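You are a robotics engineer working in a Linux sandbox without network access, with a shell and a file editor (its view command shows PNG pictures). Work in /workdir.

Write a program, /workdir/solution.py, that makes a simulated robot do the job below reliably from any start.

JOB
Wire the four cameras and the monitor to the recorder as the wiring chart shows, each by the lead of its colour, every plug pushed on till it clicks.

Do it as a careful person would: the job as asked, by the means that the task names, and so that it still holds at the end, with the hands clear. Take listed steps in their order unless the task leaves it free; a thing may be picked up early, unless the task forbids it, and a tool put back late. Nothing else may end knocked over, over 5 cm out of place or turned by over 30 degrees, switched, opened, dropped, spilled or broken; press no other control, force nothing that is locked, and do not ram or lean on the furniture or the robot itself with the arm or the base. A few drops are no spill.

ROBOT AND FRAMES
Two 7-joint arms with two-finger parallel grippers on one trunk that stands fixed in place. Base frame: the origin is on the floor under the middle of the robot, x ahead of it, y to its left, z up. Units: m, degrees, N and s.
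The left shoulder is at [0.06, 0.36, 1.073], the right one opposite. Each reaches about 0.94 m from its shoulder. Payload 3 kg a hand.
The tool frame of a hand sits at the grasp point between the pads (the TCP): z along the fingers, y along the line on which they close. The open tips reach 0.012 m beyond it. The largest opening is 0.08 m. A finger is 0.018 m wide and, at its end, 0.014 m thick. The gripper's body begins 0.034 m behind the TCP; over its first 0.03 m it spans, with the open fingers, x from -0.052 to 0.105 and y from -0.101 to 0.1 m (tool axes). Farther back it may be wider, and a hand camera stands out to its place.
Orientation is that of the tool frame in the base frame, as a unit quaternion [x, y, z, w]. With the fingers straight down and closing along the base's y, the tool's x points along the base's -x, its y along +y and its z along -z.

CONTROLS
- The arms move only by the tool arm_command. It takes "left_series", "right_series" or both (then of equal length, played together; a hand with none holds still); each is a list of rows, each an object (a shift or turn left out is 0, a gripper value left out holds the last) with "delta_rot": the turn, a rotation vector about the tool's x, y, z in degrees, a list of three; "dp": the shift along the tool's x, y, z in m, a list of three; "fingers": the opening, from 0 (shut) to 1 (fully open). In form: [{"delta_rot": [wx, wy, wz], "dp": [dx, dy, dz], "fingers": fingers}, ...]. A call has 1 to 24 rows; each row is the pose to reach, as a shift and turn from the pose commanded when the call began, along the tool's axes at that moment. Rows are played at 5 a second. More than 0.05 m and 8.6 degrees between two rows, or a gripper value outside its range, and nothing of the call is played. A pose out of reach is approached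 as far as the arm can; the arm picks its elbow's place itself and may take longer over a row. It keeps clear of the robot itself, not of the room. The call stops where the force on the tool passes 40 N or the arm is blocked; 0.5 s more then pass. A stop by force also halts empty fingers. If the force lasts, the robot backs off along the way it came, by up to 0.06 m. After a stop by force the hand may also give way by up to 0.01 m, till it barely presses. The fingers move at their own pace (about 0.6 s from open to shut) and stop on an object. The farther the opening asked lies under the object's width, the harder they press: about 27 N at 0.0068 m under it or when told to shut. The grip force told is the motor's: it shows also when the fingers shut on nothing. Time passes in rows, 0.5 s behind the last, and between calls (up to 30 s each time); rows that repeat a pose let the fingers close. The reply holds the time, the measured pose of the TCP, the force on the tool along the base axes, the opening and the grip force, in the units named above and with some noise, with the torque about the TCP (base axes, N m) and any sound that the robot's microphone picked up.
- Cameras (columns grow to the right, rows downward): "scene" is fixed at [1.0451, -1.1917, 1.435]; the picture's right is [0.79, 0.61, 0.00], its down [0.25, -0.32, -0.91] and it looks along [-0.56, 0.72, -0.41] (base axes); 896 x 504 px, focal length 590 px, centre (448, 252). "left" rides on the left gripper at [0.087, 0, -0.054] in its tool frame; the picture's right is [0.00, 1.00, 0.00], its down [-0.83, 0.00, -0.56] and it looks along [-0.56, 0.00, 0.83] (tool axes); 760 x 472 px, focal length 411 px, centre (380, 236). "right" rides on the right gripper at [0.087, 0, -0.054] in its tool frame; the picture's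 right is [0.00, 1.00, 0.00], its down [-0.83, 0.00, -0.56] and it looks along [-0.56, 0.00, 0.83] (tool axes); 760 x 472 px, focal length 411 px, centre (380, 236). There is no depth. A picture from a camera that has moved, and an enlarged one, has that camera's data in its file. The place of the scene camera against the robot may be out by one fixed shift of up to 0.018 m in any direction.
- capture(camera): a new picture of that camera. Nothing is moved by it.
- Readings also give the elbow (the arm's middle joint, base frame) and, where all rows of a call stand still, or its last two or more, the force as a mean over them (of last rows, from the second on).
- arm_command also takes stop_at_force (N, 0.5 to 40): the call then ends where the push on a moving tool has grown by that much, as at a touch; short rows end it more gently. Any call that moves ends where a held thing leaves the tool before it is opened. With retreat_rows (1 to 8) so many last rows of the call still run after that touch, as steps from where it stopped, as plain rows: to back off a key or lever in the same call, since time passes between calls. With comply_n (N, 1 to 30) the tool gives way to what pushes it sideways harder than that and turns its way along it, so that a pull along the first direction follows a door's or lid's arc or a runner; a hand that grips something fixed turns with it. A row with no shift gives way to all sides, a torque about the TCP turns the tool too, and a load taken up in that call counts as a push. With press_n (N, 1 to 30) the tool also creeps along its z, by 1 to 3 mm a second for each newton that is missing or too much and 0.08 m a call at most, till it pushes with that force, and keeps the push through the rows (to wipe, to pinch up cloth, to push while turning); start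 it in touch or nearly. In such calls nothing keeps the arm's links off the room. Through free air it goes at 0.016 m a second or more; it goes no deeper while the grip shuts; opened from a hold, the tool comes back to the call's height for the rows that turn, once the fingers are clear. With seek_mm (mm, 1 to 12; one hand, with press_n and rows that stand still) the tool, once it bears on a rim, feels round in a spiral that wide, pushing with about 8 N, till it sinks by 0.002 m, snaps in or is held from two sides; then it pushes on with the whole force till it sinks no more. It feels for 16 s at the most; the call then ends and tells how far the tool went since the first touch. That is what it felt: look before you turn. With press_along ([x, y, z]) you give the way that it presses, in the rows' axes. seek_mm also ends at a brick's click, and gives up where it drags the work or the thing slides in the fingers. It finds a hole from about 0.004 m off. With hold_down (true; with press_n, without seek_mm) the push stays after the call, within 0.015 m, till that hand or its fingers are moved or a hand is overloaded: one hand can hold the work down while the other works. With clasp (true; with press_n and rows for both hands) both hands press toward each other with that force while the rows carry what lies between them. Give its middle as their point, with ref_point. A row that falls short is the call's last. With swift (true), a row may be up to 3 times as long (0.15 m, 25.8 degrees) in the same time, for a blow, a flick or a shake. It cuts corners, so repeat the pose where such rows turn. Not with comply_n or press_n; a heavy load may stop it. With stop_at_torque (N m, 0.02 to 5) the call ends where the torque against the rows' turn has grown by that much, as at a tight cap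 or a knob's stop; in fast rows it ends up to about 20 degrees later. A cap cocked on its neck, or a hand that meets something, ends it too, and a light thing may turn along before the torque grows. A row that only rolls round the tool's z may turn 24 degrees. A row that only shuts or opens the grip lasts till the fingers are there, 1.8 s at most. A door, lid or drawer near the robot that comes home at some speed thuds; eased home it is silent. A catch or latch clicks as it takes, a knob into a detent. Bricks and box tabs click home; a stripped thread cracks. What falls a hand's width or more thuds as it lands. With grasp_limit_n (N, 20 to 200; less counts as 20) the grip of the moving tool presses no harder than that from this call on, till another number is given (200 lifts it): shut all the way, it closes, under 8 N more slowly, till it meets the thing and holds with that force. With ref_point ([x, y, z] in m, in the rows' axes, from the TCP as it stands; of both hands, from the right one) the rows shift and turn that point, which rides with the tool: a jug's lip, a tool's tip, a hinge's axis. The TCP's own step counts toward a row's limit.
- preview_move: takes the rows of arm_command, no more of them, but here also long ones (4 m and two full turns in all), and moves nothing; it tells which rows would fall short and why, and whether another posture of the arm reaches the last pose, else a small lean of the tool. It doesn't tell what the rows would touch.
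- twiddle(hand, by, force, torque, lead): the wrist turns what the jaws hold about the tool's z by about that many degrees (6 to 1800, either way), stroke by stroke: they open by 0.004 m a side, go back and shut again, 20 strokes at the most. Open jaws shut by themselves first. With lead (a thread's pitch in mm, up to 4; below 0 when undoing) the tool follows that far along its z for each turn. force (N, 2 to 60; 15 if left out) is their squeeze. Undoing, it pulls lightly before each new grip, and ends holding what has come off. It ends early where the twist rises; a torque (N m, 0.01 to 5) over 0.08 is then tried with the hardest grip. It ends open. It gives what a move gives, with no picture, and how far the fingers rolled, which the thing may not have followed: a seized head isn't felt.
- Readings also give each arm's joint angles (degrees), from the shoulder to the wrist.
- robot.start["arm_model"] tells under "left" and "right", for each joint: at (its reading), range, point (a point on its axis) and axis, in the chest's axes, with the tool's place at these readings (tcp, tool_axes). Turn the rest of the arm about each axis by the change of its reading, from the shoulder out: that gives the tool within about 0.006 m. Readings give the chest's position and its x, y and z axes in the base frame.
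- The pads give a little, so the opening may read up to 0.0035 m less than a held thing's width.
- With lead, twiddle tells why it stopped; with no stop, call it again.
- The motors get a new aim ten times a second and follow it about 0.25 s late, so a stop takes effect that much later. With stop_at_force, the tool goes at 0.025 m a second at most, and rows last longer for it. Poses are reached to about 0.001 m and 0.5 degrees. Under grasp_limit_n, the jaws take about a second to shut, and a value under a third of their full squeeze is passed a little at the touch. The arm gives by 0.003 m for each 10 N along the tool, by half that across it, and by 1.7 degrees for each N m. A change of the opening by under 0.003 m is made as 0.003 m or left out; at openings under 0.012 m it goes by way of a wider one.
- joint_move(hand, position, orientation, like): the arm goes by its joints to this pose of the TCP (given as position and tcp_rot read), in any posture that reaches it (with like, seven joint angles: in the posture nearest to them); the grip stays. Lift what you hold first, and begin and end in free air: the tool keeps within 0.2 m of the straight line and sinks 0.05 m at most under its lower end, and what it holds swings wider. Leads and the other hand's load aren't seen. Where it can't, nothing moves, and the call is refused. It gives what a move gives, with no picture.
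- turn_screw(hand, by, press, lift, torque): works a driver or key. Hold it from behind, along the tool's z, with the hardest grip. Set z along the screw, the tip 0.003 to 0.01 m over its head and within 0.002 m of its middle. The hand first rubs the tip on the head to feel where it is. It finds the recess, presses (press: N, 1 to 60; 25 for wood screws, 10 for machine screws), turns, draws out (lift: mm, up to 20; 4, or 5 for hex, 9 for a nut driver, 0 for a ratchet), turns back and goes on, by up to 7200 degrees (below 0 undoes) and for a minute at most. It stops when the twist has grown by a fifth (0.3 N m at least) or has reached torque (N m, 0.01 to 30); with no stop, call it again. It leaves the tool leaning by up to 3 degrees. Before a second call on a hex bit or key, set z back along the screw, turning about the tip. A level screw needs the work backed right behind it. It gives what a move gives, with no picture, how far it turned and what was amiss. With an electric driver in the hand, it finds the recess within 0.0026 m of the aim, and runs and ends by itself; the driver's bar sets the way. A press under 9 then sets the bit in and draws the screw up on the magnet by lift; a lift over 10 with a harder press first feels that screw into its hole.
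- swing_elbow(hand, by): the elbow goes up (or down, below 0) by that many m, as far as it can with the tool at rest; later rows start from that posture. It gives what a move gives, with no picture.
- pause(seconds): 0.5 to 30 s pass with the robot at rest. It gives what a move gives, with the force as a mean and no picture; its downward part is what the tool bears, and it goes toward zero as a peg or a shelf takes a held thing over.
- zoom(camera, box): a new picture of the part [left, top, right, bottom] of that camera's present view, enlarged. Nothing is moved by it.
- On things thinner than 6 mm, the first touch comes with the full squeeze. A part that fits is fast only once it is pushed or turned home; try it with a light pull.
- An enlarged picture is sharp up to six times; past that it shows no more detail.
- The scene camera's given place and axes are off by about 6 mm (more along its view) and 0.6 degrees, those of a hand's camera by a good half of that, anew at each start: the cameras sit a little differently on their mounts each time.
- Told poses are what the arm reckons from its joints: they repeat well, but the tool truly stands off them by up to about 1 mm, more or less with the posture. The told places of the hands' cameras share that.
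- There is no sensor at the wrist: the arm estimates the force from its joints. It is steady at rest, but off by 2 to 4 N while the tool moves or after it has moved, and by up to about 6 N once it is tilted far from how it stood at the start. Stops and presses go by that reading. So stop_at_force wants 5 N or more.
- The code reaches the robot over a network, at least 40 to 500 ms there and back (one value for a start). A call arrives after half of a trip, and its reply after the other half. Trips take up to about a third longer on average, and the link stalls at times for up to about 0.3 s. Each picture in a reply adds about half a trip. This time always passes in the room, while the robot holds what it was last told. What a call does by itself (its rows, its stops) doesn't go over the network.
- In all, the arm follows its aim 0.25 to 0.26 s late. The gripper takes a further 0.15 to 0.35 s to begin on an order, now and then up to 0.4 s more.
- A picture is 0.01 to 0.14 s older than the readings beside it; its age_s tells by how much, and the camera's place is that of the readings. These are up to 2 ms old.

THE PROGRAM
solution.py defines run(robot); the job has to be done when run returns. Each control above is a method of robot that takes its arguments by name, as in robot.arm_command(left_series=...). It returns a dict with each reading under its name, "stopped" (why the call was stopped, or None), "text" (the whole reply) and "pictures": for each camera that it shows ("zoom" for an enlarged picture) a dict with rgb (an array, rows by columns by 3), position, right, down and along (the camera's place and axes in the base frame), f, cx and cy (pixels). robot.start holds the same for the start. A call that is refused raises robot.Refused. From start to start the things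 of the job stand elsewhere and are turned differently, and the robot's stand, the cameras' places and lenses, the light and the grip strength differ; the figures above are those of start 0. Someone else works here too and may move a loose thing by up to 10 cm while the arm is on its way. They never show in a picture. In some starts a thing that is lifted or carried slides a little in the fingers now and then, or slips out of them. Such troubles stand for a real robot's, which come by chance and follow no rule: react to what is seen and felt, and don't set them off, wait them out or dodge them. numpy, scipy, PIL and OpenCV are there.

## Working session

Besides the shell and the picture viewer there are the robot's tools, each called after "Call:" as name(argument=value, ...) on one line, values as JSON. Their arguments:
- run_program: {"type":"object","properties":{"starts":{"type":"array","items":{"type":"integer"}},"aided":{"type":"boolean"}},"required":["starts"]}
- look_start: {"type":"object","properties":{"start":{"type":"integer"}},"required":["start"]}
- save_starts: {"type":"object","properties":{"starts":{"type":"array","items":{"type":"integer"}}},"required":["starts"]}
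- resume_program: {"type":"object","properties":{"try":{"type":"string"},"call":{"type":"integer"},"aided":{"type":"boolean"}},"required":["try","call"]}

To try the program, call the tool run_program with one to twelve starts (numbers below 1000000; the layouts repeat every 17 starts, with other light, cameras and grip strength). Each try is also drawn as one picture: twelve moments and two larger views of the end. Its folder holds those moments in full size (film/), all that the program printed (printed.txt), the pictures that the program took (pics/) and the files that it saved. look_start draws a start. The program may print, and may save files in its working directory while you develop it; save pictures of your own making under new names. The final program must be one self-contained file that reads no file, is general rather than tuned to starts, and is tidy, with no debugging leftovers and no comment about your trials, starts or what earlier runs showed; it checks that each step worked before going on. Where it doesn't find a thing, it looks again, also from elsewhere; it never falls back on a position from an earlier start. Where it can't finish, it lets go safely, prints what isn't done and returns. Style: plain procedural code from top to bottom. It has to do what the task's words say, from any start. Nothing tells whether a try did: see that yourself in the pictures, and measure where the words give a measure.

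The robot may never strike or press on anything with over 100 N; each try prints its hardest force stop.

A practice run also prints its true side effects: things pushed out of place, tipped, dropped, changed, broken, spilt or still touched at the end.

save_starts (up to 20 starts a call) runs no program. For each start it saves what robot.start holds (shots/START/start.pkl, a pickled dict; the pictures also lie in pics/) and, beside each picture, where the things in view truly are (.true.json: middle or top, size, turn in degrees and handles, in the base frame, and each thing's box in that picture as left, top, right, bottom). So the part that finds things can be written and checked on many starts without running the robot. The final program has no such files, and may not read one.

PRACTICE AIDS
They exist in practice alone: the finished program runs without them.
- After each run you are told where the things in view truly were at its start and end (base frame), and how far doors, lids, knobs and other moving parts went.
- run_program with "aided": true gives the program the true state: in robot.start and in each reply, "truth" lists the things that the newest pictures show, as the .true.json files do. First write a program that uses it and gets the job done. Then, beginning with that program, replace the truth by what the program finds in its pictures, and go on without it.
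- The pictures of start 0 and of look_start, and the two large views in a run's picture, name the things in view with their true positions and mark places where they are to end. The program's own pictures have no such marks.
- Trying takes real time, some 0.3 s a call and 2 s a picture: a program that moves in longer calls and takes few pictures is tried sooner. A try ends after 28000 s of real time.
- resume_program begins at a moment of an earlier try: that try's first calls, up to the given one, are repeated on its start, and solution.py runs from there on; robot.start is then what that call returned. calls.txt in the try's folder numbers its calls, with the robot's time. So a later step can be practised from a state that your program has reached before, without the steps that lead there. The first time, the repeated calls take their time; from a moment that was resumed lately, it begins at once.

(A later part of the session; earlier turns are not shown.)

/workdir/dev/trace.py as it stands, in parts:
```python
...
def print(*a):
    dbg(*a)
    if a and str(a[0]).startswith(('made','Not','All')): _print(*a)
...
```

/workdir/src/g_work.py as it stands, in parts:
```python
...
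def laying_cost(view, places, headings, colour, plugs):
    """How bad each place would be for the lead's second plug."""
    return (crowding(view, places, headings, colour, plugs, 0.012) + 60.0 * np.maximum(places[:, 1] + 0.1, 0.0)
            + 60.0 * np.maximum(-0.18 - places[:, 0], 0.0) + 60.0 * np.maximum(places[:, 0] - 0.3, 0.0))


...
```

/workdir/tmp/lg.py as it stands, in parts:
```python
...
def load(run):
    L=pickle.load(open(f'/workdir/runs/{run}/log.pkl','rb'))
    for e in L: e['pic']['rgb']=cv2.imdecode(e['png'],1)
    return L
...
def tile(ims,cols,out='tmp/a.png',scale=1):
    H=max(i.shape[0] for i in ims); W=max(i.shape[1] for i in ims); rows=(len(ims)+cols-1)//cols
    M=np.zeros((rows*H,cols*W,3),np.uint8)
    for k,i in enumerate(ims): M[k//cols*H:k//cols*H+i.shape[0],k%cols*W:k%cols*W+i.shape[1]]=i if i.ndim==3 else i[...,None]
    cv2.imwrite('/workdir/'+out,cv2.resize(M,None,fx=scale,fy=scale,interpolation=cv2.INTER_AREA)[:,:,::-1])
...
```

```bash
cd /workdir && cat src/e_plugs.py; cat tmp/lg.py tmp/br.sh tmp/sv.py tmp/t20.py
```

```text
# ---------------------------------------------------------------------------------------------------------- the leads

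def ramp(value, low, high):
    return np.clip((value - low) / (high - low), 0.0, 1.0).astype(np.float32)


def colour_maps(view):
    """For each lead's colour, how surely each pixel has it. Colours are judged against the wood around them."""
    if "maps" not in view:
        log = np.log(blur(view["rgb"], 0.6) + 8.0)
        spots = project(view, level_grid((-0.3, 0.42), (-0.27, -0.01), 0.0, 0.004))
        tones = sample(log, spots)[in_picture(view, spots)]
        tones = tones if len(tones) > 50 else log[::8, ::8].reshape(-1, 3)
        wood = np.median(tones[tones[:, 0] >= np.percentile(tones[:, 0], 30)], 0)
        apart = log - wood
        bare = ((np.abs(np.diff(apart)).max(-1) < 0.16) & (np.abs(apart[..., 1] + 0.1) < 0.45)).astype(np.float32)
        small = cv2.resize(np.dstack([apart * bare[..., None], bare]), None, fx=0.125, fy=0.125,
                           interpolation=cv2.INTER_AREA)
        around = cv2.resize(blur(small, 4.0), log.shape[1::-1])
        red, green, blue = np.moveaxis(apart - around[..., :3] / (around[..., 3:] + 0.02), -1, 0)
        rg, gb = red - green, green - blue
        lit = ramp(np.maximum(np.maximum(red, green), blue), -1.3, -0.9)
        cold = ramp(log[..., 2] - log[..., 0], 0.0, 0.3) * ramp(-gb, 0.3, 0.5) * lit
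        view["maps"] = {
            "wood": ramp(-np.maximum(np.abs(rg), np.abs(gb)), -0.22, -0.14) * ramp(green, -0.55, -0.4),
            "red": lit * ramp(rg, 0.22, 0.55),
            "green": lit * ramp(-rg, 0.25, 0.55) * ramp(gb, -0.2, -0.05),
            "blue": cold,
            "yellow": ramp(gb, 0.14, 0.4) * ramp(-np.abs(rg), -0.42, -0.3) * ramp(green, -0.75, -0.5),
            "white": ramp(blue - red + 0.5 * blue, 0.22, 0.45) * ramp(-gb, 0.0, 0.06) * ramp(green, -0.5, -0.25)
            * (1 - cv2.dilate(cold, np.ones((5, 5))))}
    return view["maps"]


def seen_as(view, colour, points):
    """The colour's map at these points (any shape of array); 0 outside the picture."""
    pixels = project(view, points)
    flat = pixels.reshape(-1, 2)
    values = ndimage.map_coordinates(colour_maps(view)[colour], [flat[:, 1], flat[:, 0]], order=1)
    return values.reshape(pixels.shape[:-1])


def plug_scores(view, colour, centres, headings):
    """How much a plug of this colour seems to lie at each centre with each heading: up to about 1."""
    forward, left = way(headings).T, way(headings + 90.0).T

    def shown(name, along, across):
        s, t = np.meshgrid(np.arange(along[0], along[1] + 1e-6, 0.002), across)
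        spots = s[..., None] * forward[:, None, None] + t[..., None] * left[:, None, None]
        return seen_as(view, name, centres[:, None, None, None] + spots)

    body = shown(colour, (-0.010, 0.004), np.arange(-0.005, 0.006, 0.002)).mean((-1, -2))
    boot = shown(colour, (-0.026, -0.014), [0.0]).mean((-1, -2))
    tail = shown(colour, (-0.044, -0.032), np.arange(-0.004, 0.005, 0.002)).max(-2).mean(-1)
    metal = shown("white", (0.010, 0.022), [-0.003, 0.0, 0.003]).max(-2).mean(-1)
    around = (shown(colour, (-0.010, 0.010), [-0.014, -0.011, 0.011, 0.014]).mean((-1, -2))
              + shown(colour, (-0.028, -0.020), [-0.009, -0.007, 0.007, 0.009]).mean((-1, -2)))
    beyond = (shown(colour, (0.033, 0.045), np.arange(-0.004, 0.005, 0.002)).max(-2).mean(-1) if colour == "white"
              else shown(colour, (0.010, 0.022), [-0.003, 0.0, 0.003]).mean((-1, -2)))
    return body - 0.25 * (1 - boot) - 0.15 * (1 - tail) - 0.1 * (1 - metal) - 0.4 * around - 0.3 * beyond


def find_plugs(view, colour, u_range=(-0.40, 0.52), n_range=(-0.36, 0.008)):
    """Plugs of this colour that lie on the table, most certain first."""
    grid = level_grid(u_range, n_range, PLUG_H, 0.001)
    painted = seen_as(view, colour, grid)
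    for name in S["made"]:
        painted[hidden_by_plug(view, name, grid)] = 0.0
    solid = blur(painted, 3.5)
    peaks = (solid == cv2.dilate(solid, np.ones((9, 9)))) & (solid > 0.55) & (blur(painted, 14.0) < 0.5)
    labels, count = ndimage.label(peaks)
    headings = np.arange(0.0, 360.0, 7.5)
    nearby = level_grid((-0.006, 0.007), (-0.006, 0.007), 0.0, 0.002).reshape(-1, 3)
    found = []
    for row, column in ndimage.center_of_mass(peaks, labels, range(1, count + 1)):
        centres = grid[int(row), int(column)] + nearby
        if not in_picture(view, project(view, centres + 3 * nearby), 2).all():
            continue
        scores = plug_scores(view, colour, centres, headings)
        best, turn = np.unravel_index(scores.argmax(), scores.shape)
        found.append({"colour": colour, "centre": centres[best], "heading": headings[turn], "pitch": 0.0,
                      "score": scores.max()})
    plugs = []
    for plug in sorted(found, key=lambda item: -item["score"]):
        if plug["score"] > 0.4 and all(np.linalg.norm(plug["centre"] - other["centre"]) > 0.014 and
                                       np.linalg.norm(plug["centre"] - tip_of(other, 0.016)) > 0.010 for other in plugs):
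            plugs.append(plug)
    return plugs


def hidden_by_plug(view, socket, grid):
    """Which points of a level grid lie behind the plug on this socket."""
    rays = grid - view["position"]
    at_level = view["position"] + rays * (SOCKET_H - view["position"][2]) / rays[..., 2:]
    return (np.abs(at_level[..., 0] - SOCKETS[socket]) < 0.011) & (at_level[..., 1] > SEATED_N - 0.018)


def axis_of(plug):
    return way(plug["heading"]) * np.cos(np.radians(plug["pitch"])) + UP * np.sin(np.radians(plug["pitch"]))


def tip_of(plug, length=0.025):
    return plug["centre"] + length * axis_of(plug)


def outline_rings(plug):
    """Rings round the plug's coloured part, from the cable to the front of its body."""
    axis, side = axis_of(plug), way(plug["heading"] + 90.0)
    angle = np.linspace(0, 2 * np.pi, 16, endpoint=False)[:, None]
    ring = np.cos(angle) * side + np.sin(angle) * np.cross(axis, side)
    profile = PROFILE + ([(0.007, 0.0035), (0.024, 0.0035)] if plug["colour"] == "white" else [])
    return np.array([plug["centre"] + along * axis + radius * ring for along, radius in profile])


def fit_plug(views, plug, spread):
    """Fit the plug's outline to its colour in these pictures.

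    spread tells how far it may be off: along, across and up (m), in heading and in pitch (degrees).
    """
    crops = []
    for view in views:
        pixels = project(view, outline_rings(plug)).reshape(-1, 2)
        per_m = view["f"] / np.linalg.norm(plug["centre"] - view["position"])
        low, high = pixels.min(0) - 0.015 * per_m, pixels.max(0) + 0.015 * per_m
        zoom = 6000.0 / per_m
        grid = np.dstack(np.meshgrid(np.arange(low[0], high[0], 1 / zoom), np.arange(low[1], high[1], 1 / zoom)))
        gain = (2 * sample(colour_maps(view)[plug["colour"]], grid) - 1) * in_picture(view, grid)
        crops.append((view, low, zoom, blur(gain, 1.5)))
    spread = np.asarray(spread, float)
    axes = np.stack([axis_of(plug), way(plug["heading"] + 90.0), np.cross(axis_of(plug), way(plug["heading"] + 90.0))])

    def moved(x):
        return dict(plug, centre=plug["centre"] + (x * spread)[:3] @ axes, heading=plug["heading"] + x[3] * spread[3],
                    pitch=plug["pitch"] + x[4] * spread[4])

    def agreement(x):
        rings, total, area = outline_rings(moved(x)), 0.0, 0.0
        for view, low, zoom, gain in crops:
            corners = np.round((project(view, rings) - low) * zoom * 16).astype(np.int32)
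            mask = np.zeros(gain.shape, np.uint8)
            for k in range(len(corners) - 1):
                cv2.fillConvexPoly(mask, cv2.convexHull(corners[k:k + 2].reshape(-1, 2)), 1, shift=4)
            count = cv2.countNonZero(mask)
            total, area = total + cv2.mean(gain, mask)[0] * count, area + count
        return total, area

    scale = max(agreement(np.zeros(5))[1], 1.0)
    x = np.zeros(5)
    for size in (0.8, 0.3):
        x = minimize(lambda x: 0.008 * x @ x - agreement(x)[0] / scale, x, method="Nelder-Mead",
                     options={"initial_simplex": x + size * np.vstack([np.zeros(5), np.eye(5)]), "xatol": 0.02,
                              "fatol": 0.0005, "maxfev": 250}).x
    total, area = agreement(x)
    return dict(moved(x), match=total / max(area, 1.0))


def trace_cable(view, plug, length):
    """Points 4 mm apart along the cable from the plug's boot, as far as it can be followed."""
    points, heading = [tip_of(plug, -0.026)], plug["heading"] + 180.0
    turns = np.arange(-30.0, 31.0, 5.0)
    while len(points) * 0.004 < length:
        ahead = points[-1] + np.arange(0.003, 0.016, 0.002)[:, None, None] * way(heading + turns).T
        ahead[..., 2] = max(0.003, PLUG_H - 0.0004 * len(points))
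        shown = seen_as(view, plug["colour"], ahead).mean(0)
        if shown.max() < 0.2:
            break
        weights = np.maximum(shown - 0.001 * np.abs(turns) - shown.max() + 0.2, 0)
        heading += weights @ turns / weights.sum()
        points.append(np.r_[(points[-1] + 0.004 * way(heading))[:2], ahead[0, 0, 2]])
    return np.array(points)


def plug_edges(turn):
    """The edges that a plug shows from behind, as the two ends of short pieces: (along, aside, up) from its middle."""
    def ring(along, radius, angles):
        return np.c_[0 * angles + along, radius * np.sin(np.radians(angles)), radius * np.cos(np.radians(angles))]

    def hexagon(along, angles):
        return ring(along, 0.0075 / np.cos(np.radians((angles - turn) % 60 - 30)), angles)

    lines = [hexagon(-0.0101, np.arange(-150.0, 151.0, 7.5)), hexagon(0.0053, np.arange(-60.0, 61.0, 7.5)),
             ring(-0.0255, 0.0029, np.arange(-90.0, 91.0, 22.5)), ring(0.026, 0.0072, np.arange(-60.0, 61.0, 10.0))]
    lines += [np.linspace([-0.0255, side * 0.0029, 0.0], [-0.018, side * 0.0038, 0.0], 5) for side in (1, -1)]
    return np.vstack([line[:-1] for line in lines]), np.vstack([line[1:] for line in lines])


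def edge_field(view):
    """How surely an edge runs through each pixel, as a vector at twice the angle of its normal."""
    log = np.log(blur(view["rgb"], 0.9) + 12.0)
    x, y = cv2.Sobel(log, cv2.CV_32F, 1, 0) / 8, cv2.Sobel(log, cv2.CV_32F, 0, 1) / 8
    xx, xy, yy = (x * x).mean(2), (x * y).mean(2), (y * y).mean(2)
    strength = np.sqrt(xx + yy) + 1e-5
    field = blur(np.dstack([xx - yy, 2 * xy]) / (strength * (strength + 0.015))[..., None], 0.7)
    field[-2:] = 0.0
    return field


def fit_held_plug(view, pose, held):
    """Fit the plug's edges to a picture of it between the fingers. Gives the hold and how well it matches."""
    field, axes, fits = edge_field(view), tool_axes(*pose[3:]), []
    for turn in (0.0, 15.0, 30.0, 45.0):
        best = held
        for spans, steps in (((9, 0.7, 8, 24), (3, 0.7, 0.5, 4)), ((2, 0.6, 1, 4), (0.5, 0.3, 0.25, 1))):
            ranges = [np.arange(-span, span + 1e-6, step) for span, step in zip(spans, steps)]
            holds = best + np.stack(np.meshgrid(*ranges), -1).reshape(-1, 4) * [0.001, 0.001, 0.001, 1.0]
            plug_axes = Rotation.from_euler("y", holds[:, 3:], degrees=True).as_matrix() @ FINGERS_DOWN
            starts, ends = [project(view, pose[:3] + (holds[:, None, :3] + points @ plug_axes.transpose(0, 2, 1)) @ axes.T)
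                            for points in plug_edges(turn)]
            angle = 2 * np.arctan2((ends - starts)[..., 1], (ends - starts)[..., 0])
            found = sample(field, (starts + ends) / 2)
            match = -(found[..., 0] * np.cos(angle) + found[..., 1] * np.sin(angle)).mean(1)
            score = match - 0.01 * np.minimum(((holds - held) / [0.003, 0.001, 0.005, 8.0]) ** 2, 4.0).sum(1)
            best = holds[score.argmax()]
        fits.append((score.max(), best, match[score.argmax()]))
    return max(fits, key=lambda fit: fit[0])[1:]


import pickle,glob,sys
SRC=''.join(open(f).read() for f in sorted(glob.glob('/workdir/src/[a-z]_*.py')))
exec(SRC)
def load(run):
    L=pickle.load(open(f'/workdir/runs/{run}/log.pkl','rb'))
    for e in L: e['pic']['rgb']=cv2.imdecode(e['png'],1)
    return L
def use(e):
    S.update(origin=e['origin'],axes=e['axes'],mount=e['mount'],at=e['at'],made=e.get('made',{}),yaw=np.degrees(np.arctan2(e['axes'][1,0],e['axes'][0,0])))
    return view_of(e['pic'],e['mount'] if e['camera']=='right' else np.zeros(6))
def tb(P): return S['axes'].T@(np.array(P)-S['origin'])
def truth_plugs(T):
    out=[]
    for t in T or []:
        if t['name'].endswith('patch plug'):
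            c=t['name'].split()[0]; ld=[x for x in T if x['name']==c+' patch lead']
            P=tb(t['centre']); a=None
            if ld:
                e=min([tb(x) for x in ld[0]['corners']],key=lambda x:np.linalg.norm(x-P)); a=np.degrees(np.arctan2((P-e)[1],(P-e)[0]))
            out.append((c,P,a,t.get('tilt')))
    return out
def tile(ims,cols,out='tmp/a.png',scale=1):
    H=max(i.shape[0] for i in ims); W=max(i.shape[1] for i in ims); rows=(len(ims)+cols-1)//cols
    M=np.zeros((rows*H,cols*W,3),np.uint8)
    for k,i in enumerate(ims): M[k//cols*H:k//cols*H+i.shape[0],k%cols*W:k%cols*W+i.shape[1]]=i if i.ndim==3 else i[...,None]
    cv2.imwrite('/workdir/'+out,cv2.resize(M,None,fx=scale,fy=scale,interpolation=cv2.INTER_AREA)[:,:,::-1])
PAL=dict(red=(255,0,0),green=(0,200,0),blue=(0,80,255),yellow=(255,220,0),white=(255,255,255))
def paint(maps): return np.clip(sum(maps[c][...,None]*np.array(PAL[c]) for c in PAL),0,255).astype(np.uint8)
#!/bin/bash
# brief log
grep -v -E "^(adjust|guess|look_closely|survey|      [rygbw]\(|    fit2|      alt)" /workdir/runs/$1/dbg.txt | awk '/^    plan/{p=$0; next} /^grasp/{print $0, p; p=""; next} /mv t.*ok=True/ && !/heard/{next} /heard: snap/ && !/pop/{next} /^(push_on|lift_out).*True$/{next} {print}' | sed -e 's/cpu=[0-9.]* //; s/=========== //; s/ 0.0080\]/]/; s/ p-*0 s[0-9.]*//; s/truth inhand/T/; s/(hand tilt [0-9.-]*)//; s/ 0.4450 / /; s/ 10.0 0.0\]/]/' | cut -c1-${2:-200}
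# sv.py run [first last cols scale] : orthophotos of the survey pictures
exec(open('/workdir/tmp/lg.py').read())
L=load(sys.argv[1]); a=[float(x) for x in sys.argv[2:]]+[0,999,4,1][len(sys.argv)-2:]
ims=[]
for k,e in enumerate(L):
    if 'survey' in e['tag'] and e['at'][2]>0.35 and a[0]<=k<=a[1]:
        v=use(e); g=level_grid((-0.35,0.48),(-0.32,0.06),0.008,0.0018/a[3]); im=sample(cv2.GaussianBlur(v['rgb'],(0,0),0.5),project(v,g))[::-1].copy()
        cv2.putText(im,f"{k} t{e['t']:.0f}",(3,im.shape[0]-5),0,0.5,(255,0,255),1); ims.append(im)
tile(ims,int(a[2]))
exec(open('/workdir/tmp/lg.py').read())
import time
chart = {"yellow": ("DOOR", "CH 2"), "blue": ("YARD", "CH 4"), "red": ("GATE", "CH 1"), "green": ("SHED", "CH 3"),"white": ("MONITOR", "OUT")}
for arg in sys.argv[1:]:
    run,*ks=arg.split(':'); L=load(run); first=True
    for k,e in enumerate(L):
        if 'survey' in e['tag'] and e['at'][2]>0.35 and (str(k) in ks or (not ks and first)):
            first=False
            v=use(e); S['failed']=[]; note_other_things(v)
            plugs=[dict(r,view=v) for _,r,_ in e['fits'] if r['match']>0.45]
            t=time.time(); r=choose_step(chart,v,plugs)
            print(run,k,'covered',[(p['colour'],p['centre'][0].round(2)) for p in plugs if lies_under_cable(v,p)],round(time.time()-t,1))
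            print('   ',' | '.join(f"{q['do']} {q['colour'][0]}({q['place'][0]:.2f},{q['place'][1]:.3f})>{q['socket']}{np.round(q['laying'][0][:2],2) if q.get('laying') else ''}:{q['cost']:.1f}" for q in sorted(S['steps'],key=lambda q:q['cost'])[:5]))
```

View /workdir/start0/pics/000_scene.png

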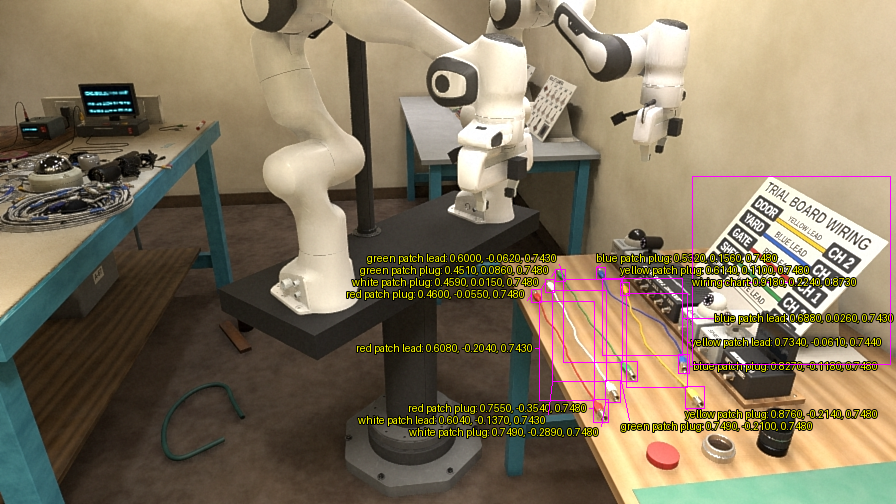

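```bash
cd /workdir && ls runs runs/010_start23 && python tmp/sv.py 010_start23 0 999 4 1
```

```text
runs:
002_start0
003_start0
004_start0
005_start21
005_start28
006_start20
006_start21
007_start23
007_start24
008_start23
008_start24
009_start23
009_start24
010_start23
010_start28
011_start23
011_start28

runs/010_start23:
calls.txt
dbg.txt
film
film.png
log.pkl
pics
printed.txt
solution.py
```

```bash
cd /workdir && python - <<'E'
p='src/g_work.py'; s=open(p).read()
s=s.replace("+ 60.0 * np.maximum(-0.18 - places[:, 0], 0.0) + 60.0 * np.maximum(places[:, 0] - 0.3, 0.0))","+ 600.0 * np.maximum(np.abs(places[:, 0] - 0.06) - 0.245, 0.0))")
open(p,'w').write(s)
E
./mk.sh dev/log.py dev/trace.py && python tmp/t20.py 010_start23 010_start28 009_start24 006_start20 006_start21 2>&1 | cut -c1-330
```

```text
010_start23 9 covered [] 2.2
    push b(-0.24,-0.062)>None:9.8 | take b(-0.24,-0.062)>YARD:10.6 | push b(0.18,-0.050)>None:10.7 | take b(0.18,-0.050)>YARD[ 0.11 -0.11]:12.2 | take g(-0.26,-0.141)>SHED[-0.09 -0.12]:15.8
010_start28 9 covered [] 2.2
    take y(0.31,-0.155)>DOOR[ 0.11 -0.14]:5.6 | take g(0.26,-0.078)>SHED[-0.11 -0.11]:11.5 | take g(-0.16,-0.078)>SHED[-0.11 -0.11]:11.8 | push y(-0.08,-0.039)>None:12.6 | push g(-0.16,-0.078)>None:12.7
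009_start24 9 covered [] 2.5
    push b(0.23,-0.040)>None:7.0 | take g(0.22,-0.140)>SHED:11.0 | take g(-0.20,-0.089)>SHED[-0.11 -0.11]:11.0 | take g(-0.20,-0.089)>CH 3[ 0.28 -0.17]:12.3 | take g(0.22,-0.140)>CH 3[ 0.28 -0.17]:13.9
```

Call:
run_program(starts=[24,28], aided=true)

```text
start 24: the program ran to its end; ended at 637 s after 304 calls; force stops 0; side effects: none; picture: runs/012_start24/film.png
truly, at the start (base frame, m): yellow patch lead middle [0.672, -0.148, 0.743]; yellow patch plug middle [0.525, 0.002, 0.748], turned 31.0 degrees; yellow patch plug middle [0.818, -0.299, 0.748], turned 32.0 degrees; blue patch lead middle [0.676, 0.037, 0.743]; blue patch plug middle [0.537, 0.194, 0.748], turned 27.0 degrees; blue patch plug middle [0.815, -0.121, 0.748], turned 28.0 degrees; red patch lead middle [0.604, -0.17, 0.743]; red patch plug middle [0.457, -0.02, 0.748], turned 34.0 degrees; red patch plug middle [0.751, -0.32, 0.748], turned 35.0 degrees; green patch lead middle [0.611, -0.021, 0.743]; green patch plug middle [0.482, 0.144, 0.748], turned 30.0 degrees; green patch plug middle [0.74, -0.187, 0.748], turned 30.0 degrees; white patch lead middle [0.558, -0.068, 0.743]; white patch plug middle [0.698, -0.225, 0.748], turned 33.0 degrees
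truly, at the end (base frame, m): yellow patch lead middle [0.508, 0.078, 0.753]; yellow patch plug middle [0.647, 0.084, 0.772], turned 125.0 degrees; yellow patch plug middle [0.511, 0.221, 0.774], turned 109.0 degrees; blue patch lead middle [0.561, 0.022, 0.756]; blue patch plug middle [0.699, 0.032, 0.774], turned 135.0 degrees; blue patch plug middle [0.567, 0.164, 0.776], turned 126.0 degrees; red patch lead middle [0.631, -0.039, 0.761]; red patch plug middle [0.621, 0.11, 0.775], turned -113.0 degrees; red patch plug middle [0.779, -0.048, 0.775], turned 41.0 degrees; green patch lead middle [0.686, -0.091, 0.756]; green patch plug middle [0.836, -0.105, 0.775], turned 139.0 degrees; green patch plug middle [0.673, 0.058, 0.774], turned 133.0 degrees; white patch lead middle [0.75, -0.148, 0.755]; white patch plug middle [0.901, -0.17, 0.774], turned -52.0 degrees; white patch plug middle [0.726, 0.006, 0.774], turned 135.0 degrees; zoom lens middle [1.017, -0.263, 0.773], turned -45.0 degrees
made {'YARD': 'blue', 'CH 4': 'blue', 'SHED': 'green', 'CH 3': 'green', 'DOOR': 'yellow', 'CH 2': 'yellow', 'MONITOR': 'white', 'OUT': 'white', 'CH 1': 'red', 'GATE': 'red'} 0

start 28: the program ran to its end; ended at 651 s after 293 calls; force stops 0; side effects: none; picture: runs/012_start28/film.png
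truly, at the start (base frame, m): yellow patch lead middle [0.711, -0.074, 0.744]; yellow patch plug middle [0.6, 0.099, 0.748], turned 52.0 degrees; yellow patch plug middle [0.798, -0.263, 0.748], turned 9.0 degrees; blue patch lead middle [0.672, 0.048, 0.743]; blue patch plug middle [0.519, 0.191, 0.748], turned 15.0 degrees; blue patch plug middle [0.825, -0.096, 0.748], turned 28.0 degrees; red patch lead middle [0.532, -0.138, 0.743]; red patch plug middle [0.385, 0.012, 0.748], turned 35.0 degrees; red patch plug middle [0.678, -0.289, 0.748], turned 35.0 degrees; green patch lead middle [0.663, -0.021, 0.743]; green patch plug middle [0.515, 0.128, 0.748], turned 30.0 degrees; green patch plug middle [0.811, -0.169, 0.748], turned 38.0 degrees; white patch lead middle [0.575, -0.08, 0.743]; white patch plug middle [0.43, 0.071, 0.748], turned 37.0 degrees; white patch plug middle [0.722, -0.231, 0.748], turned 37.0 degrees
truly, at the end (base frame, m): yellow patch lead middle [0.509, 0.077, 0.755]; yellow patch plug middle [0.647, 0.084, 0.773], turned 67.0 degrees; yellow patch plug middle [0.511, 0.221, 0.775], turned 20.0 degrees; blue patch lead middle [0.638, 0.023, 0.786]; blue patch plug middle [0.569, 0.16, 0.776], turned -152.0 degrees; blue patch plug middle [0.698, 0.031, 0.775], turned 112.0 degrees; red patch lead middle [0.632, -0.04, 0.761]; red patch plug middle [0.621, 0.11, 0.774], turned 164.0 degrees; red patch plug middle [0.779, -0.048, 0.775], turned 40.0 degrees; green patch lead middle [0.684, -0.091, 0.757]; green patch plug middle [0.673, 0.058, 0.774], turned -45.0 degrees; green patch plug middle [0.836, -0.105, 0.775], turned -42.0 degrees; white patch lead middle [0.748, -0.146, 0.758]; white patch plug middle [0.725, 0.006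, 0.777], turned -52.0 degrees; white patch plug middle [0.901, -0.17, 0.774], turned 134.0 degrees; zoom lens middle [1.017, -0.263, 0.773], turned -45.0 degrees
made {'DOOR': 'yellow', 'CH 2': 'yellow', 'SHED': 'green', 'CH 3': 'green', 'YARD': 'blue', 'CH 4': 'blue', 'MONITOR': 'white', 'OUT': 'white', 'GATE': 'red', 'CH 1': 'red'} 0
```

```bash
cd /workdir && tmp/br.sh 012_start24 230; echo; tmp/br.sh 012_start28 230
```

```text
choose_step t=37 pic11: push blue(0.226,-0.040)>None:6.9 hd-2 
    push plan 1.1 [0.2218 -0.0216 0.0186 87.1 12.0 0.0] -> [0.2186 -0.0846 0.0186 87.1 12.0 0.0]
push_aside t=55 pic12: True
choose_step t=58 pic13: take blue(0.214,-0.102)>YARD LAY:4.8 hd337 [ 0.17 -0.11]
grasp t=74 pic15: [-0.0058 0.0000 0.0080 10.0]     plan 1.4 [0.2072 -0.0995 0.0149 -33.4] turn -9 open 0.027
see_held_plug t=106 pic17: [-0.0063 -0.0003 0.0090 10.0] m0.65 T [-0.0068 0.0005 0.0087] tilt 90 
choose_step t=131 pic18: take blue(0.146,-0.012)>CH 4:-12.1 hd44 
grasp t=147 pic20: [-0.0014 0.0000 0.0085 18.0]     plan 2.9 [0.1446 -0.0155 0.0157 84.7 18.0 0.0] turn 42 open 0.049
see_held_plug t=150 pic22: [-0.0014 0.0000 0.0085 18.0] m0.28 T [0.0029 0.0002 0.0086] tilt 55 
    mv t=163.3 ok=False goal[0.0370 -0.0360 0.0412 90.0 18.0 0.0] meas[0.0394 -0.0071 0.0362 89.9 14.3 -0.2] F=[-1.8, 0.8, -0.3] w=0.0143 the right tool went since the first touch: [0.0049, 0.0022, -0.0034] | stopped in row 3 (rig
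see_held_plug t=166 pic23: [-0.0014 0.0000 0.0085 18.0] m0.29 T [0.0028 0.0004 0.0082] tilt 54 
    mv t=174.0 ok=False goal[0.0370 -0.0360 0.0437 90.0 18.0 0.0] meas[0.0379 -0.0097 0.0387 90.4 15.8 0.1] F=[-0.6, -0.4, -0.5] w=0.0143 the right tool went since the first touch: [0.0041, 0.0035, -0.0036] | stopped in row 3 (rig
see_held_plug t=176 pic24: [-0.0014 0.0000 0.0085 18.0] m0.29 T [0.0032 0.0008 0.0084] tilt 53 
    mv t=199.1 ok=False goal[0.0370 -0.0360 0.0387 90.0 18.0 0.0] meas[0.0381 -0.0075 0.0361 89.7 16.5 0.2] F=[-4.8, -7.2, 1.4] w=0.0143 the right tool went since the first touch: [0.0026, 0.0005, -0.0014] [23.9, 54.8, 8.5, 85.4, 
push_on t=202 pic24: False
    mv t=204.6 ok=False goal[0.0770 -0.1000 0.0167 90.0 18.0 0.0] meas[0.0767 -0.0974 0.0306 90.2 18.2 0.1] F=[0.0, -0.1, 0.5] w=0.0143 stopped in row 3 (right hand): the force on the tool changed by as much as was asked; the comm
put_down t=207 pic24: done
choose_step t=210 pic25: take blue(0.086,-0.098)>CH 4:-15.0 hd72 
grasp t=226 pic27: [-0.0020 0.0000 0.0073 10.0]     plan 0.0 [0.0854 -0.1005 0.0149 71.5] turn 0 open 0.027
see_held_plug t=229 pic29: [-0.0005 -0.0004 0.0078 12.0] m0.67 T [-0.0009 0.0003 0.0078] tilt 89 
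choose_step t=243 pic30: take green(-0.196,-0.088)>SHED LAY:11.2 hd172 [-0.09 -0.11]
grasp t=260 pic32: [-0.0020 0.0000 0.0108 10.0]     plan 0.6 [-0.1930 -0.0900 0.0182 173.1 10.0 -7.0] turn 0 open 0.027
see_held_plug t=290 pic34: [-0.0015 -0.0003 0.0133 11.0] m0.56 T [-0.0013 0.0003 0.0131] tilt 90 
choose_step t=308 pic35: take green(-0.111,-0.138)>CH 3:-12.8 hd175 
grasp t=324 pic37: [0.0017 0.0000 0.0062 6.0]     plan 4.2 [-0.1103 -0.1395 0.0213 144.7 6.0 0.0] turn -30 open 0.038
see_held_plug t=328 pic39: [0.0012 -0.0003 0.0052 9.0] m0.58 T [0.0003 0.0005 0.0046] tilt 88 
choose_step t=347 pic40: take yellow(0.353,-0.164)>DOOR LAY:17.4 hd-0 [ 0.11 -0.11]
grasp t=362 pic42: [-0.0020 0.0000 0.0073 10.0]     plan 0.0 [0.3508 -0.1643 0.0149 -0.7] turn 0 open 0.027
see_held_plug t=393 pic44: [-0.0035 -0.0003 0.0098 11.0] m0.72 T [-0.0019 0.0007 0.0084] tilt 90 
choose_step t=407 pic45: take yellow(0.098,-0.074)>CH 2:-12.5 hd14 
grasp t=423 pic47: [-0.0017 0.0000 0.0066 6.0]     plan 2.0 [0.0948 -0.0760 0.0167 46.4 6.0 0.0] turn 30 open 0.038
see_held_plug t=426 pic49: [-0.0047 -0.0003 0.0073 14.0] m0.61 T [-0.0049 -0.0002 0.0066] tilt 82 
choose_step t=449 pic50: take white(-0.205,-0.171)>MONITOR LAY:21.0 hd175 [-0.02 -0.13]
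grasp t=466 pic52: [0.0018 0.0000 0.0078 21.0]     plan 1.5 [-0.2016 -0.1718 0.0176 185.1 21.0 0.0] turn 9 open 0.027
see_held_plug t=497 pic54: [0.0038 -0.0007 0.0100 21.0] m0.49 T [0.0037 0.0001 0.0095] tilt 90 
choose_step t=512 pic55: take white(-0.012,-0.143)>OUT:-11.4 hd172 
grasp t=528 pic57: [0.0020 0.0000 0.0089 6.0]     plan 3.8 [-0.0135 -0.1439 0.0171 173.0 6.0 0.0] turn -0 open 0.027
see_held_plug t=532 pic59: [0.0045 -0.0004 0.0082 9.0] m0.57 T [0.0030 0.0003 0.0084] tilt 89 
choose_step t=553 pic60: take red(-0.098,-0.223)>CH 1:22.3 hd179 
grasp t=567 pic62: [-0.0020 0.0000 0.0073 10.0]     plan 0.0 [-0.0952 -0.2228 0.0149 179.7] turn 0 open 0.027
see_held_plug t=572 pic64: [-0.0020 0.0000 0.0083 10.0] m0.68 T [-0.0018 0.0005 0.0072] tilt 90 
choose_step t=589 pic65: take red(0.240,-0.223)>GATE:-15.0 hd-6 
grasp t=604 pic67: [-0.0020 0.0000 0.0073 10.0]     plan 0.0 [0.2380 -0.2236 0.0149 -7.1] turn 0 open 0.027
see_held_plug t=609 pic69: [-0.0020 0.0000 0.0088 10.0] m0.68 T [-0.0013 0.0004 0.0070] tilt 90 
      
choose_step t=625 pic70: None
seated YARD blue[-0.1500 -0.0141 0.0335] hd91 m0.88
seated DOOR yellow[-0.2304 -0.0143 0.0335] hd90 m0.93
seated CH 1 red[-0.0737 -0.0143 0.0335] hd91 m0.89
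seated CH 4 blue[0.0369 -0.0145 0.0335] hd91 m0.86
seated CH 3 green[-0.0010 -0.0144 0.0335] hd88 m0.85
seated CH 2 yellow[-0.0368 -0.0155 0.0335] hd91 m0.93
seated OUT white[0.0738 -0.0147 0.0335] hd91 m0.60
seated CH 1 red[-0.0746 -0.0141 0.0335] hd89 m0.88
seated SHED green[0.2297 -0.0145 0.0335] hd90 m0.83
seated MONITOR white[0.3231 -0.0142 0.0335] hd89 m0.62
seated GATE red[0.1496 -0.0141 0.0335] hd89 m0.86
made {'YARD': 'blue', 'CH 4': 'blue', 'SHED': 'green', 'CH 3': 'green', 'DOOR': 'yellow', 'CH 2': 'yellow', 'MONITOR': 'white', 'OUT': 'white', 'CH 1': 'red', 'GATE': 'red'} 0

choose_step t=42 pic11: take yellow(0.315,-0.154)>DOOR LAY:5.5 hd346 [ 0.11 -0.14]
grasp t=62 pic13: [-0.0020 0.0000 0.0073 10.0]     plan 0.0 [0.3129 -0.1530 0.0149 -15.5] turn 0 open 0.027
see_held_plug t=95 pic15: [-0.0025 0.0010 0.0073 10.0] m0.67 T [-0.0024 -0.0005 0.0070] tilt 91 
choose_step t=113 pic16: take yellow(0.093,-0.148)>CH 2:-15.0 hd7 
grasp t=133 pic18: [-0.0020 0.0000 0.0073 10.0]     plan 0.0 [0.0911 -0.1476 0.0149 6.5] turn 0 open 0.027
see_held_plug t=138 pic20: [-0.0005 0.0010 0.0063 9.0] m0.63 T [-0.0017 0.0000 0.0071] tilt 92 
choose_step t=155 pic21: take green(0.258,-0.078)>SHED LAY:11.3 hd3 [-0.11 -0.11]
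grasp t=175 pic23: [-0.0016 0.0000 0.0091 21.0]     plan 2.4 [0.2539 -0.0797 0.0163 32.2 21.0 0.0] turn 30 open 0.038
see_held_plug t=204 pic25: [-0.0046 0.0007 0.0154 23.0] m0.45 T [-0.0047 -0.0013 0.0148] tilt 89 
choose_step t=220 pic26: take green(-0.105,-0.145)>CH 3:-13.0 hd164 
grasp t=240 pic28: [-0.0020 0.0000 0.0093 6.0]     plan 1.9 [-0.1030 -0.1452 0.0171 165.3 6.0 0.0] turn 0 open 0.027
see_held_plug t=244 pic30: [-0.0015 0.0007 0.0101 7.0] m0.57 T [-0.0007 -0.0011 0.0093] tilt 89 
choose_step t=263 pic31: push blue(-0.203,-0.031)>None:12.3 hd179 
    push plan 2.9 [-0.1654 -0.0181 0.0156 90.8 24.0 0.0] -> [-0.1644 -0.0911 0.0156 90.8 24.0 0.0]
push_aside t=284 pic32: True
choose_step t=288 pic33: push blue(0.208,-0.016)>None:11.5 hd9 
    push plan 5.0 [0.1264 -0.0136 0.0156 77.0 24.0 0.0] -> [0.1043 -0.1090 0.0156 77.0 24.0 0.0]
push_aside t=306 pic34: True
choose_step t=310 pic35: push blue(0.195,-0.104)>None:18.7 hd17 
    push plan 5.1 [0.1198 -0.0970 0.0130 126.4 0.0 0.0] -> [0.1483 -0.1357 0.0130 126.4 0.0 0.0]
push_aside t=327 pic36: True
choose_step t=331 pic37: take blue(-0.195,-0.099)>YARD LAY:12.3 hd174 [ 0.15 -0.11]
grasp t=349 pic39: [-0.0058 0.0000 0.0080 10.0]     plan 0.9 [-0.1892 -0.0989 0.0149 184.6] turn 9 open 0.027
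see_held_plug t=377 pic41: [-0.0068 0.0007 0.0100 11.0] m0.62 T [-0.0067 -0.0008 0.0094] tilt 90 
choose_step t=393 pic42: take blue(0.147,-0.123)>CH 4:-13.4 hd22 
grasp t=411 pic44: [-0.0020 0.0000 0.0093 6.0]     plan 1.8 [0.1453 -0.1234 0.0171 21.8 6.0 0.0] turn 0 open 0.027
see_held_plug t=415 pic46: [-0.0015 0.0010 0.0096 7.0] m0.66 T [-0.0011 -0.0002 0.0090] tilt 90 
choose_step t=445 pic47: take white(0.241,-0.208)>MONITOR LAY:20.5 hd-7 [ 0.02 -0.17]
grasp t=463 pic49: [-0.0019 0.0000 0.0092 21.0]     plan 0.6 [0.2359 -0.2068 0.0159 -6.9 21.0 0.0] turn 0 open 0.027
see_held_plug t=490 pic51: [-0.0004 0.0007 0.0082 22.0] m0.54 T [-0.0006 -0.0005 0.0081] tilt 90 
choose_step t=511 pic53: take white(-0.006,-0.158)>OUT:-13.6 hd168 
grasp t=531 pic55: [0.0015 0.0000 0.0070 6.0]     plan 6.6 [-0.0070 -0.1578 0.0171 210.1 6.0 0.0] turn 42 open 0.049
see_held_plug t=538 pic57: [0.0035 0.0003 0.0065 10.0] m0.43 T [-0.0018 -0.0004 0.0092] tilt 89 
choose_step t=555 pic58: take red(0.248,-0.257)>GATE:25.2 hd0 
grasp t=572 pic60: [-0.0020 0.0000 0.0073 10.0]     plan 0.0 [0.2460 -0.2564 0.0149 0.6] turn 0 open 0.027
see_held_plug t=577 pic62: [-0.0020 0.0007 0.0081 10.0] m0.66 T [-0.0014 -0.0003 0.0071] tilt 90 
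choose_step t=597 pic63: take red(-0.159,-0.248)>CH 1:-15.0 hd197 
grasp t=615 pic65: [-0.0020 0.0000 0.0073 10.0]     plan 0.0 [-0.1566 -0.2477 0.0149 197.5] turn 0 open 0.027
see_held_plug t=620 pic67: [-0.0005 0.0010 0.0073 6.0] m0.57 T [-0.0005 -0.0009 0.0074] tilt 95 
      
choose_step t=638 pic68: None
seated DOOR yellow[-0.2304 -0.0141 0.0335] hd90 m0.94
seated YARD blue[-0.1452 -0.0147 0.0335] hd102 m0.84
seated CH 1 red[-0.0735 -0.0144 0.0335] hd91 m0.88
seated CH 2 yellow[-0.0370 -0.0152 0.0335] hd91 m0.95
seated CH 3 green[-0.0003 -0.0148 0.0335] hd92 m0.83
seated CH 4 blue[0.0367 -0.0159 0.0335] hd90 m0.84
seated OUT white[0.0746 -0.0143 0.0335] hd87 m0.64
seated CH 1 red[-0.0743 -0.0148 0.0335] hd90 m0.87
seated SHED green[0.2302 -0.0149 0.0335] hd91 m0.82
seated MONITOR white[0.3234 -0.0141 0.0335] hd89 m0.73
seated GATE red[0.1494 -0.0143 0.0335] hd89 m0.85
made {'DOOR': 'yellow', 'CH 2': 'yellow', 'SHED': 'green', 'CH 3': 'green', 'YARD': 'blue', 'CH 4': 'blue', 'MONITOR': 'white', 'OUT': 'white', 'GATE': 'red', 'CH 1': 'red'} 0
```

View /workdir/runs/012_start28/film.png

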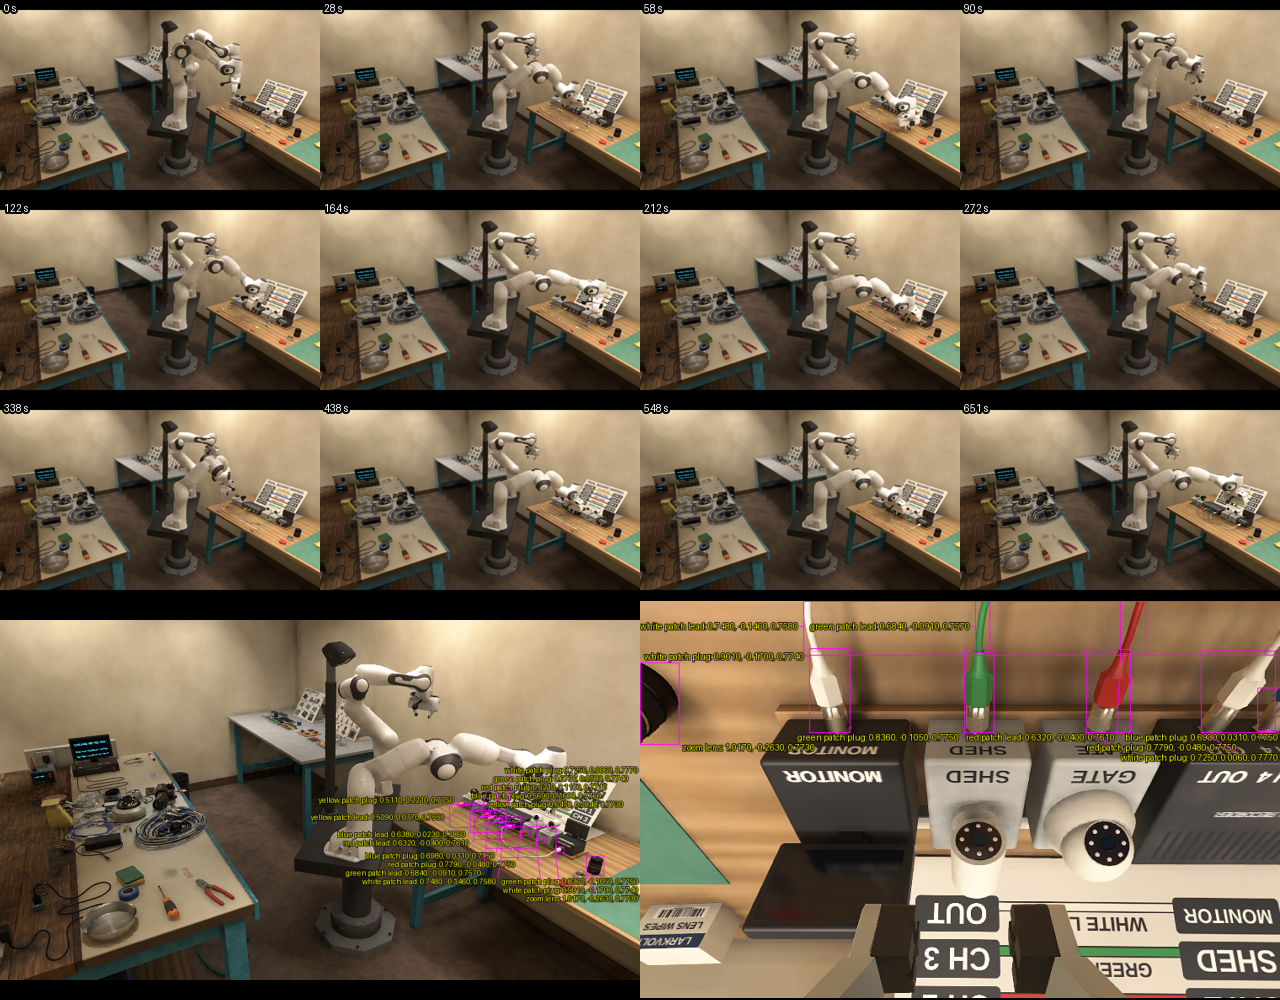

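```bash
cd /workdir && python - <<'E'
exec(open('tmp/lg.py').read())
L=load('012_start28')
for k,e in enumerate(L):
    if k<12 or k>64: print(k,e['tag'],e['t'])
tile([L[k]['pic']['rgb'] for k in (68,69,70,47)],2)
E
grep -n -E "^    mv" runs/012_start28/dbg.txt | sed -n '/t=41[0-9]/,/t=44[0-9]/p' | cut -c1-330
```

```text
0 find_board/run/run/<module> 8.5
1 measure_board/find_board/run/run 15.3
2 measure_board/find_board/run/run 17.8
3 measure_board/find_board/run/run 20.4
4 measure_board/find_board/run/run 22.7
5 measure_board/find_board/run/run 24.9
6 measure_board/find_board/run/run 27.6
7 measure_board/find_board/run/run 30.2
8 measure_board/find_board/run/run 32.9
9 run/run/<module>/_run_code 36.1
10 run/run/<module>/_run_code 38.1
11 survey/g/run 41.8
65 grasp/g/grasp 607.4
66 grasp/do_step/run/run 614.8
67 see_held_plug/g/push_on 620.2
68 survey/g/run 637.7
69 look_down_on/run/run 644.2
70 look_down_on/run/run 647.3
71 look_down_on/run/run 650.6
```

View /workdir/tmp/a.png

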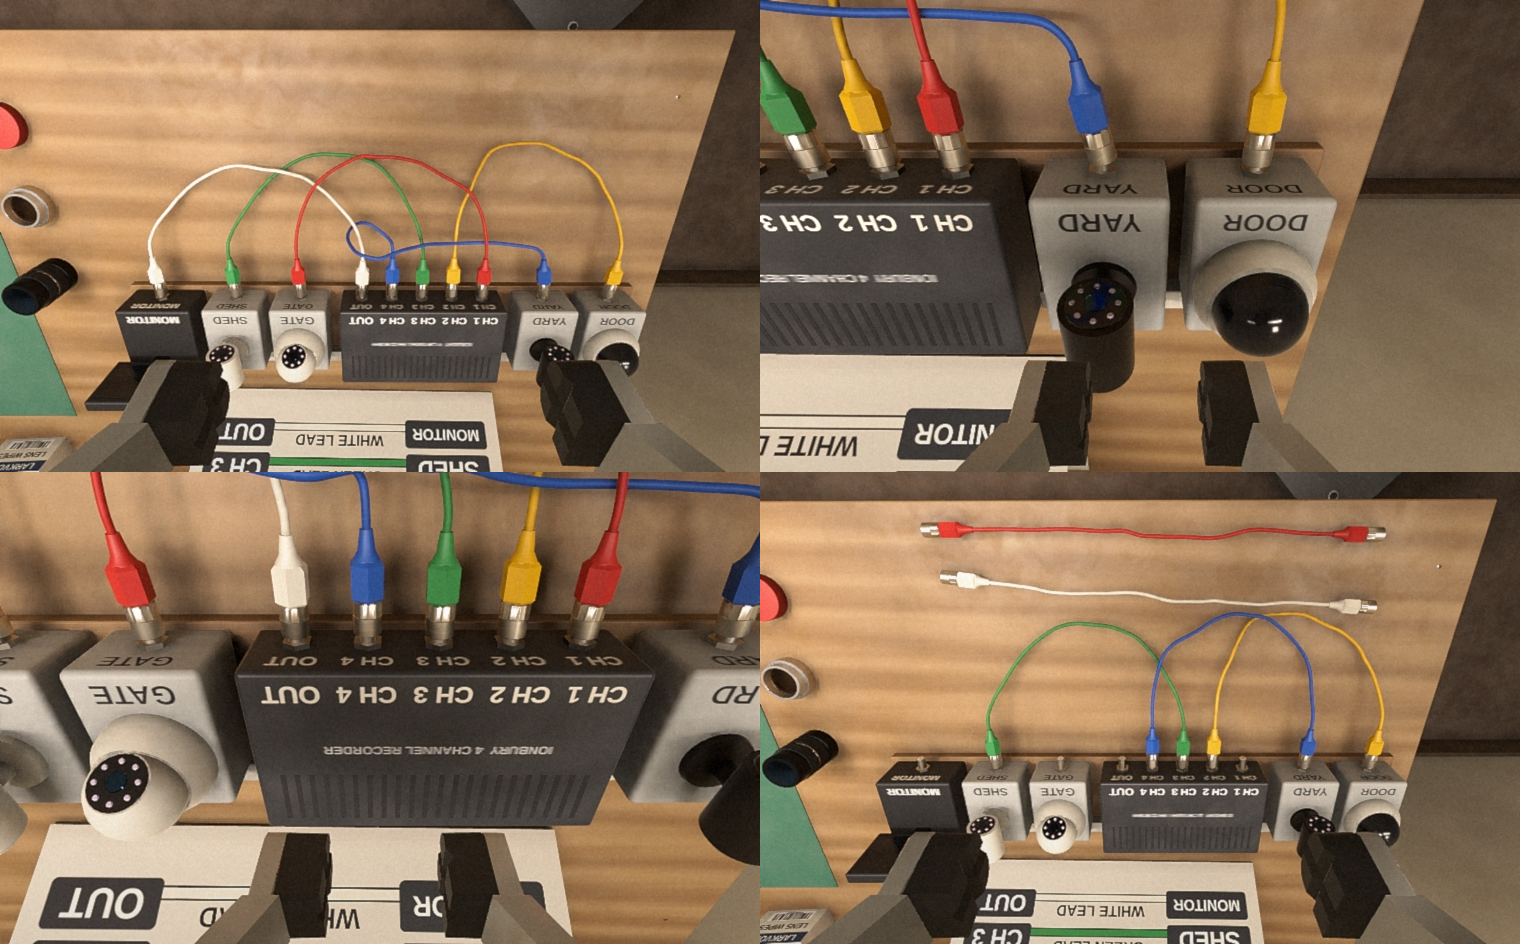

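```bash
cd /workdir && python - <<'E'
exec(open('tmp/lg.py').read())
L=load('012_start28')
tile([L[k]['pic']['rgb'] for k in (53,54,55,56,57,58)],2)
E
grep -n -E "^    mv t=(5[0-5][0-9])" runs/012_start28/dbg.txt | cut -c1-330
```

```text
149:    mv t=528.0 ok=True goal[-0.0070 -0.1578 0.0171 210.1 6.0 0.0] meas[-0.0069 -0.1579 0.0172 210.1 6.3 0.1] F=[-1.1, -0.2, 0.0] w=0.0481  
150:    mv t=529.8 ok=True goal[-0.0070 -0.1578 0.0171 210.1 6.0 0.0] meas[-0.0068 -0.1580 0.0171 210.0 6.3 0.1] F=[-1.2, -0.4, 0.3] w=0.016  
153:    mv t=548.0 ok=False goal[0.0743 -0.0297 0.0405 90.0 10.0 0.0] meas[0.0751 -0.0178 0.0427 89.9 8.2 0.2] F=[-1.9, -0.6, -1.1] w=0.016 the right tool went since the first touch: [0.0049, 0.005, 0.0011] | heard: snap | stopped in row 3 (right hand): it sank and bears again, or is held from two sides; the commanded pose is no
```

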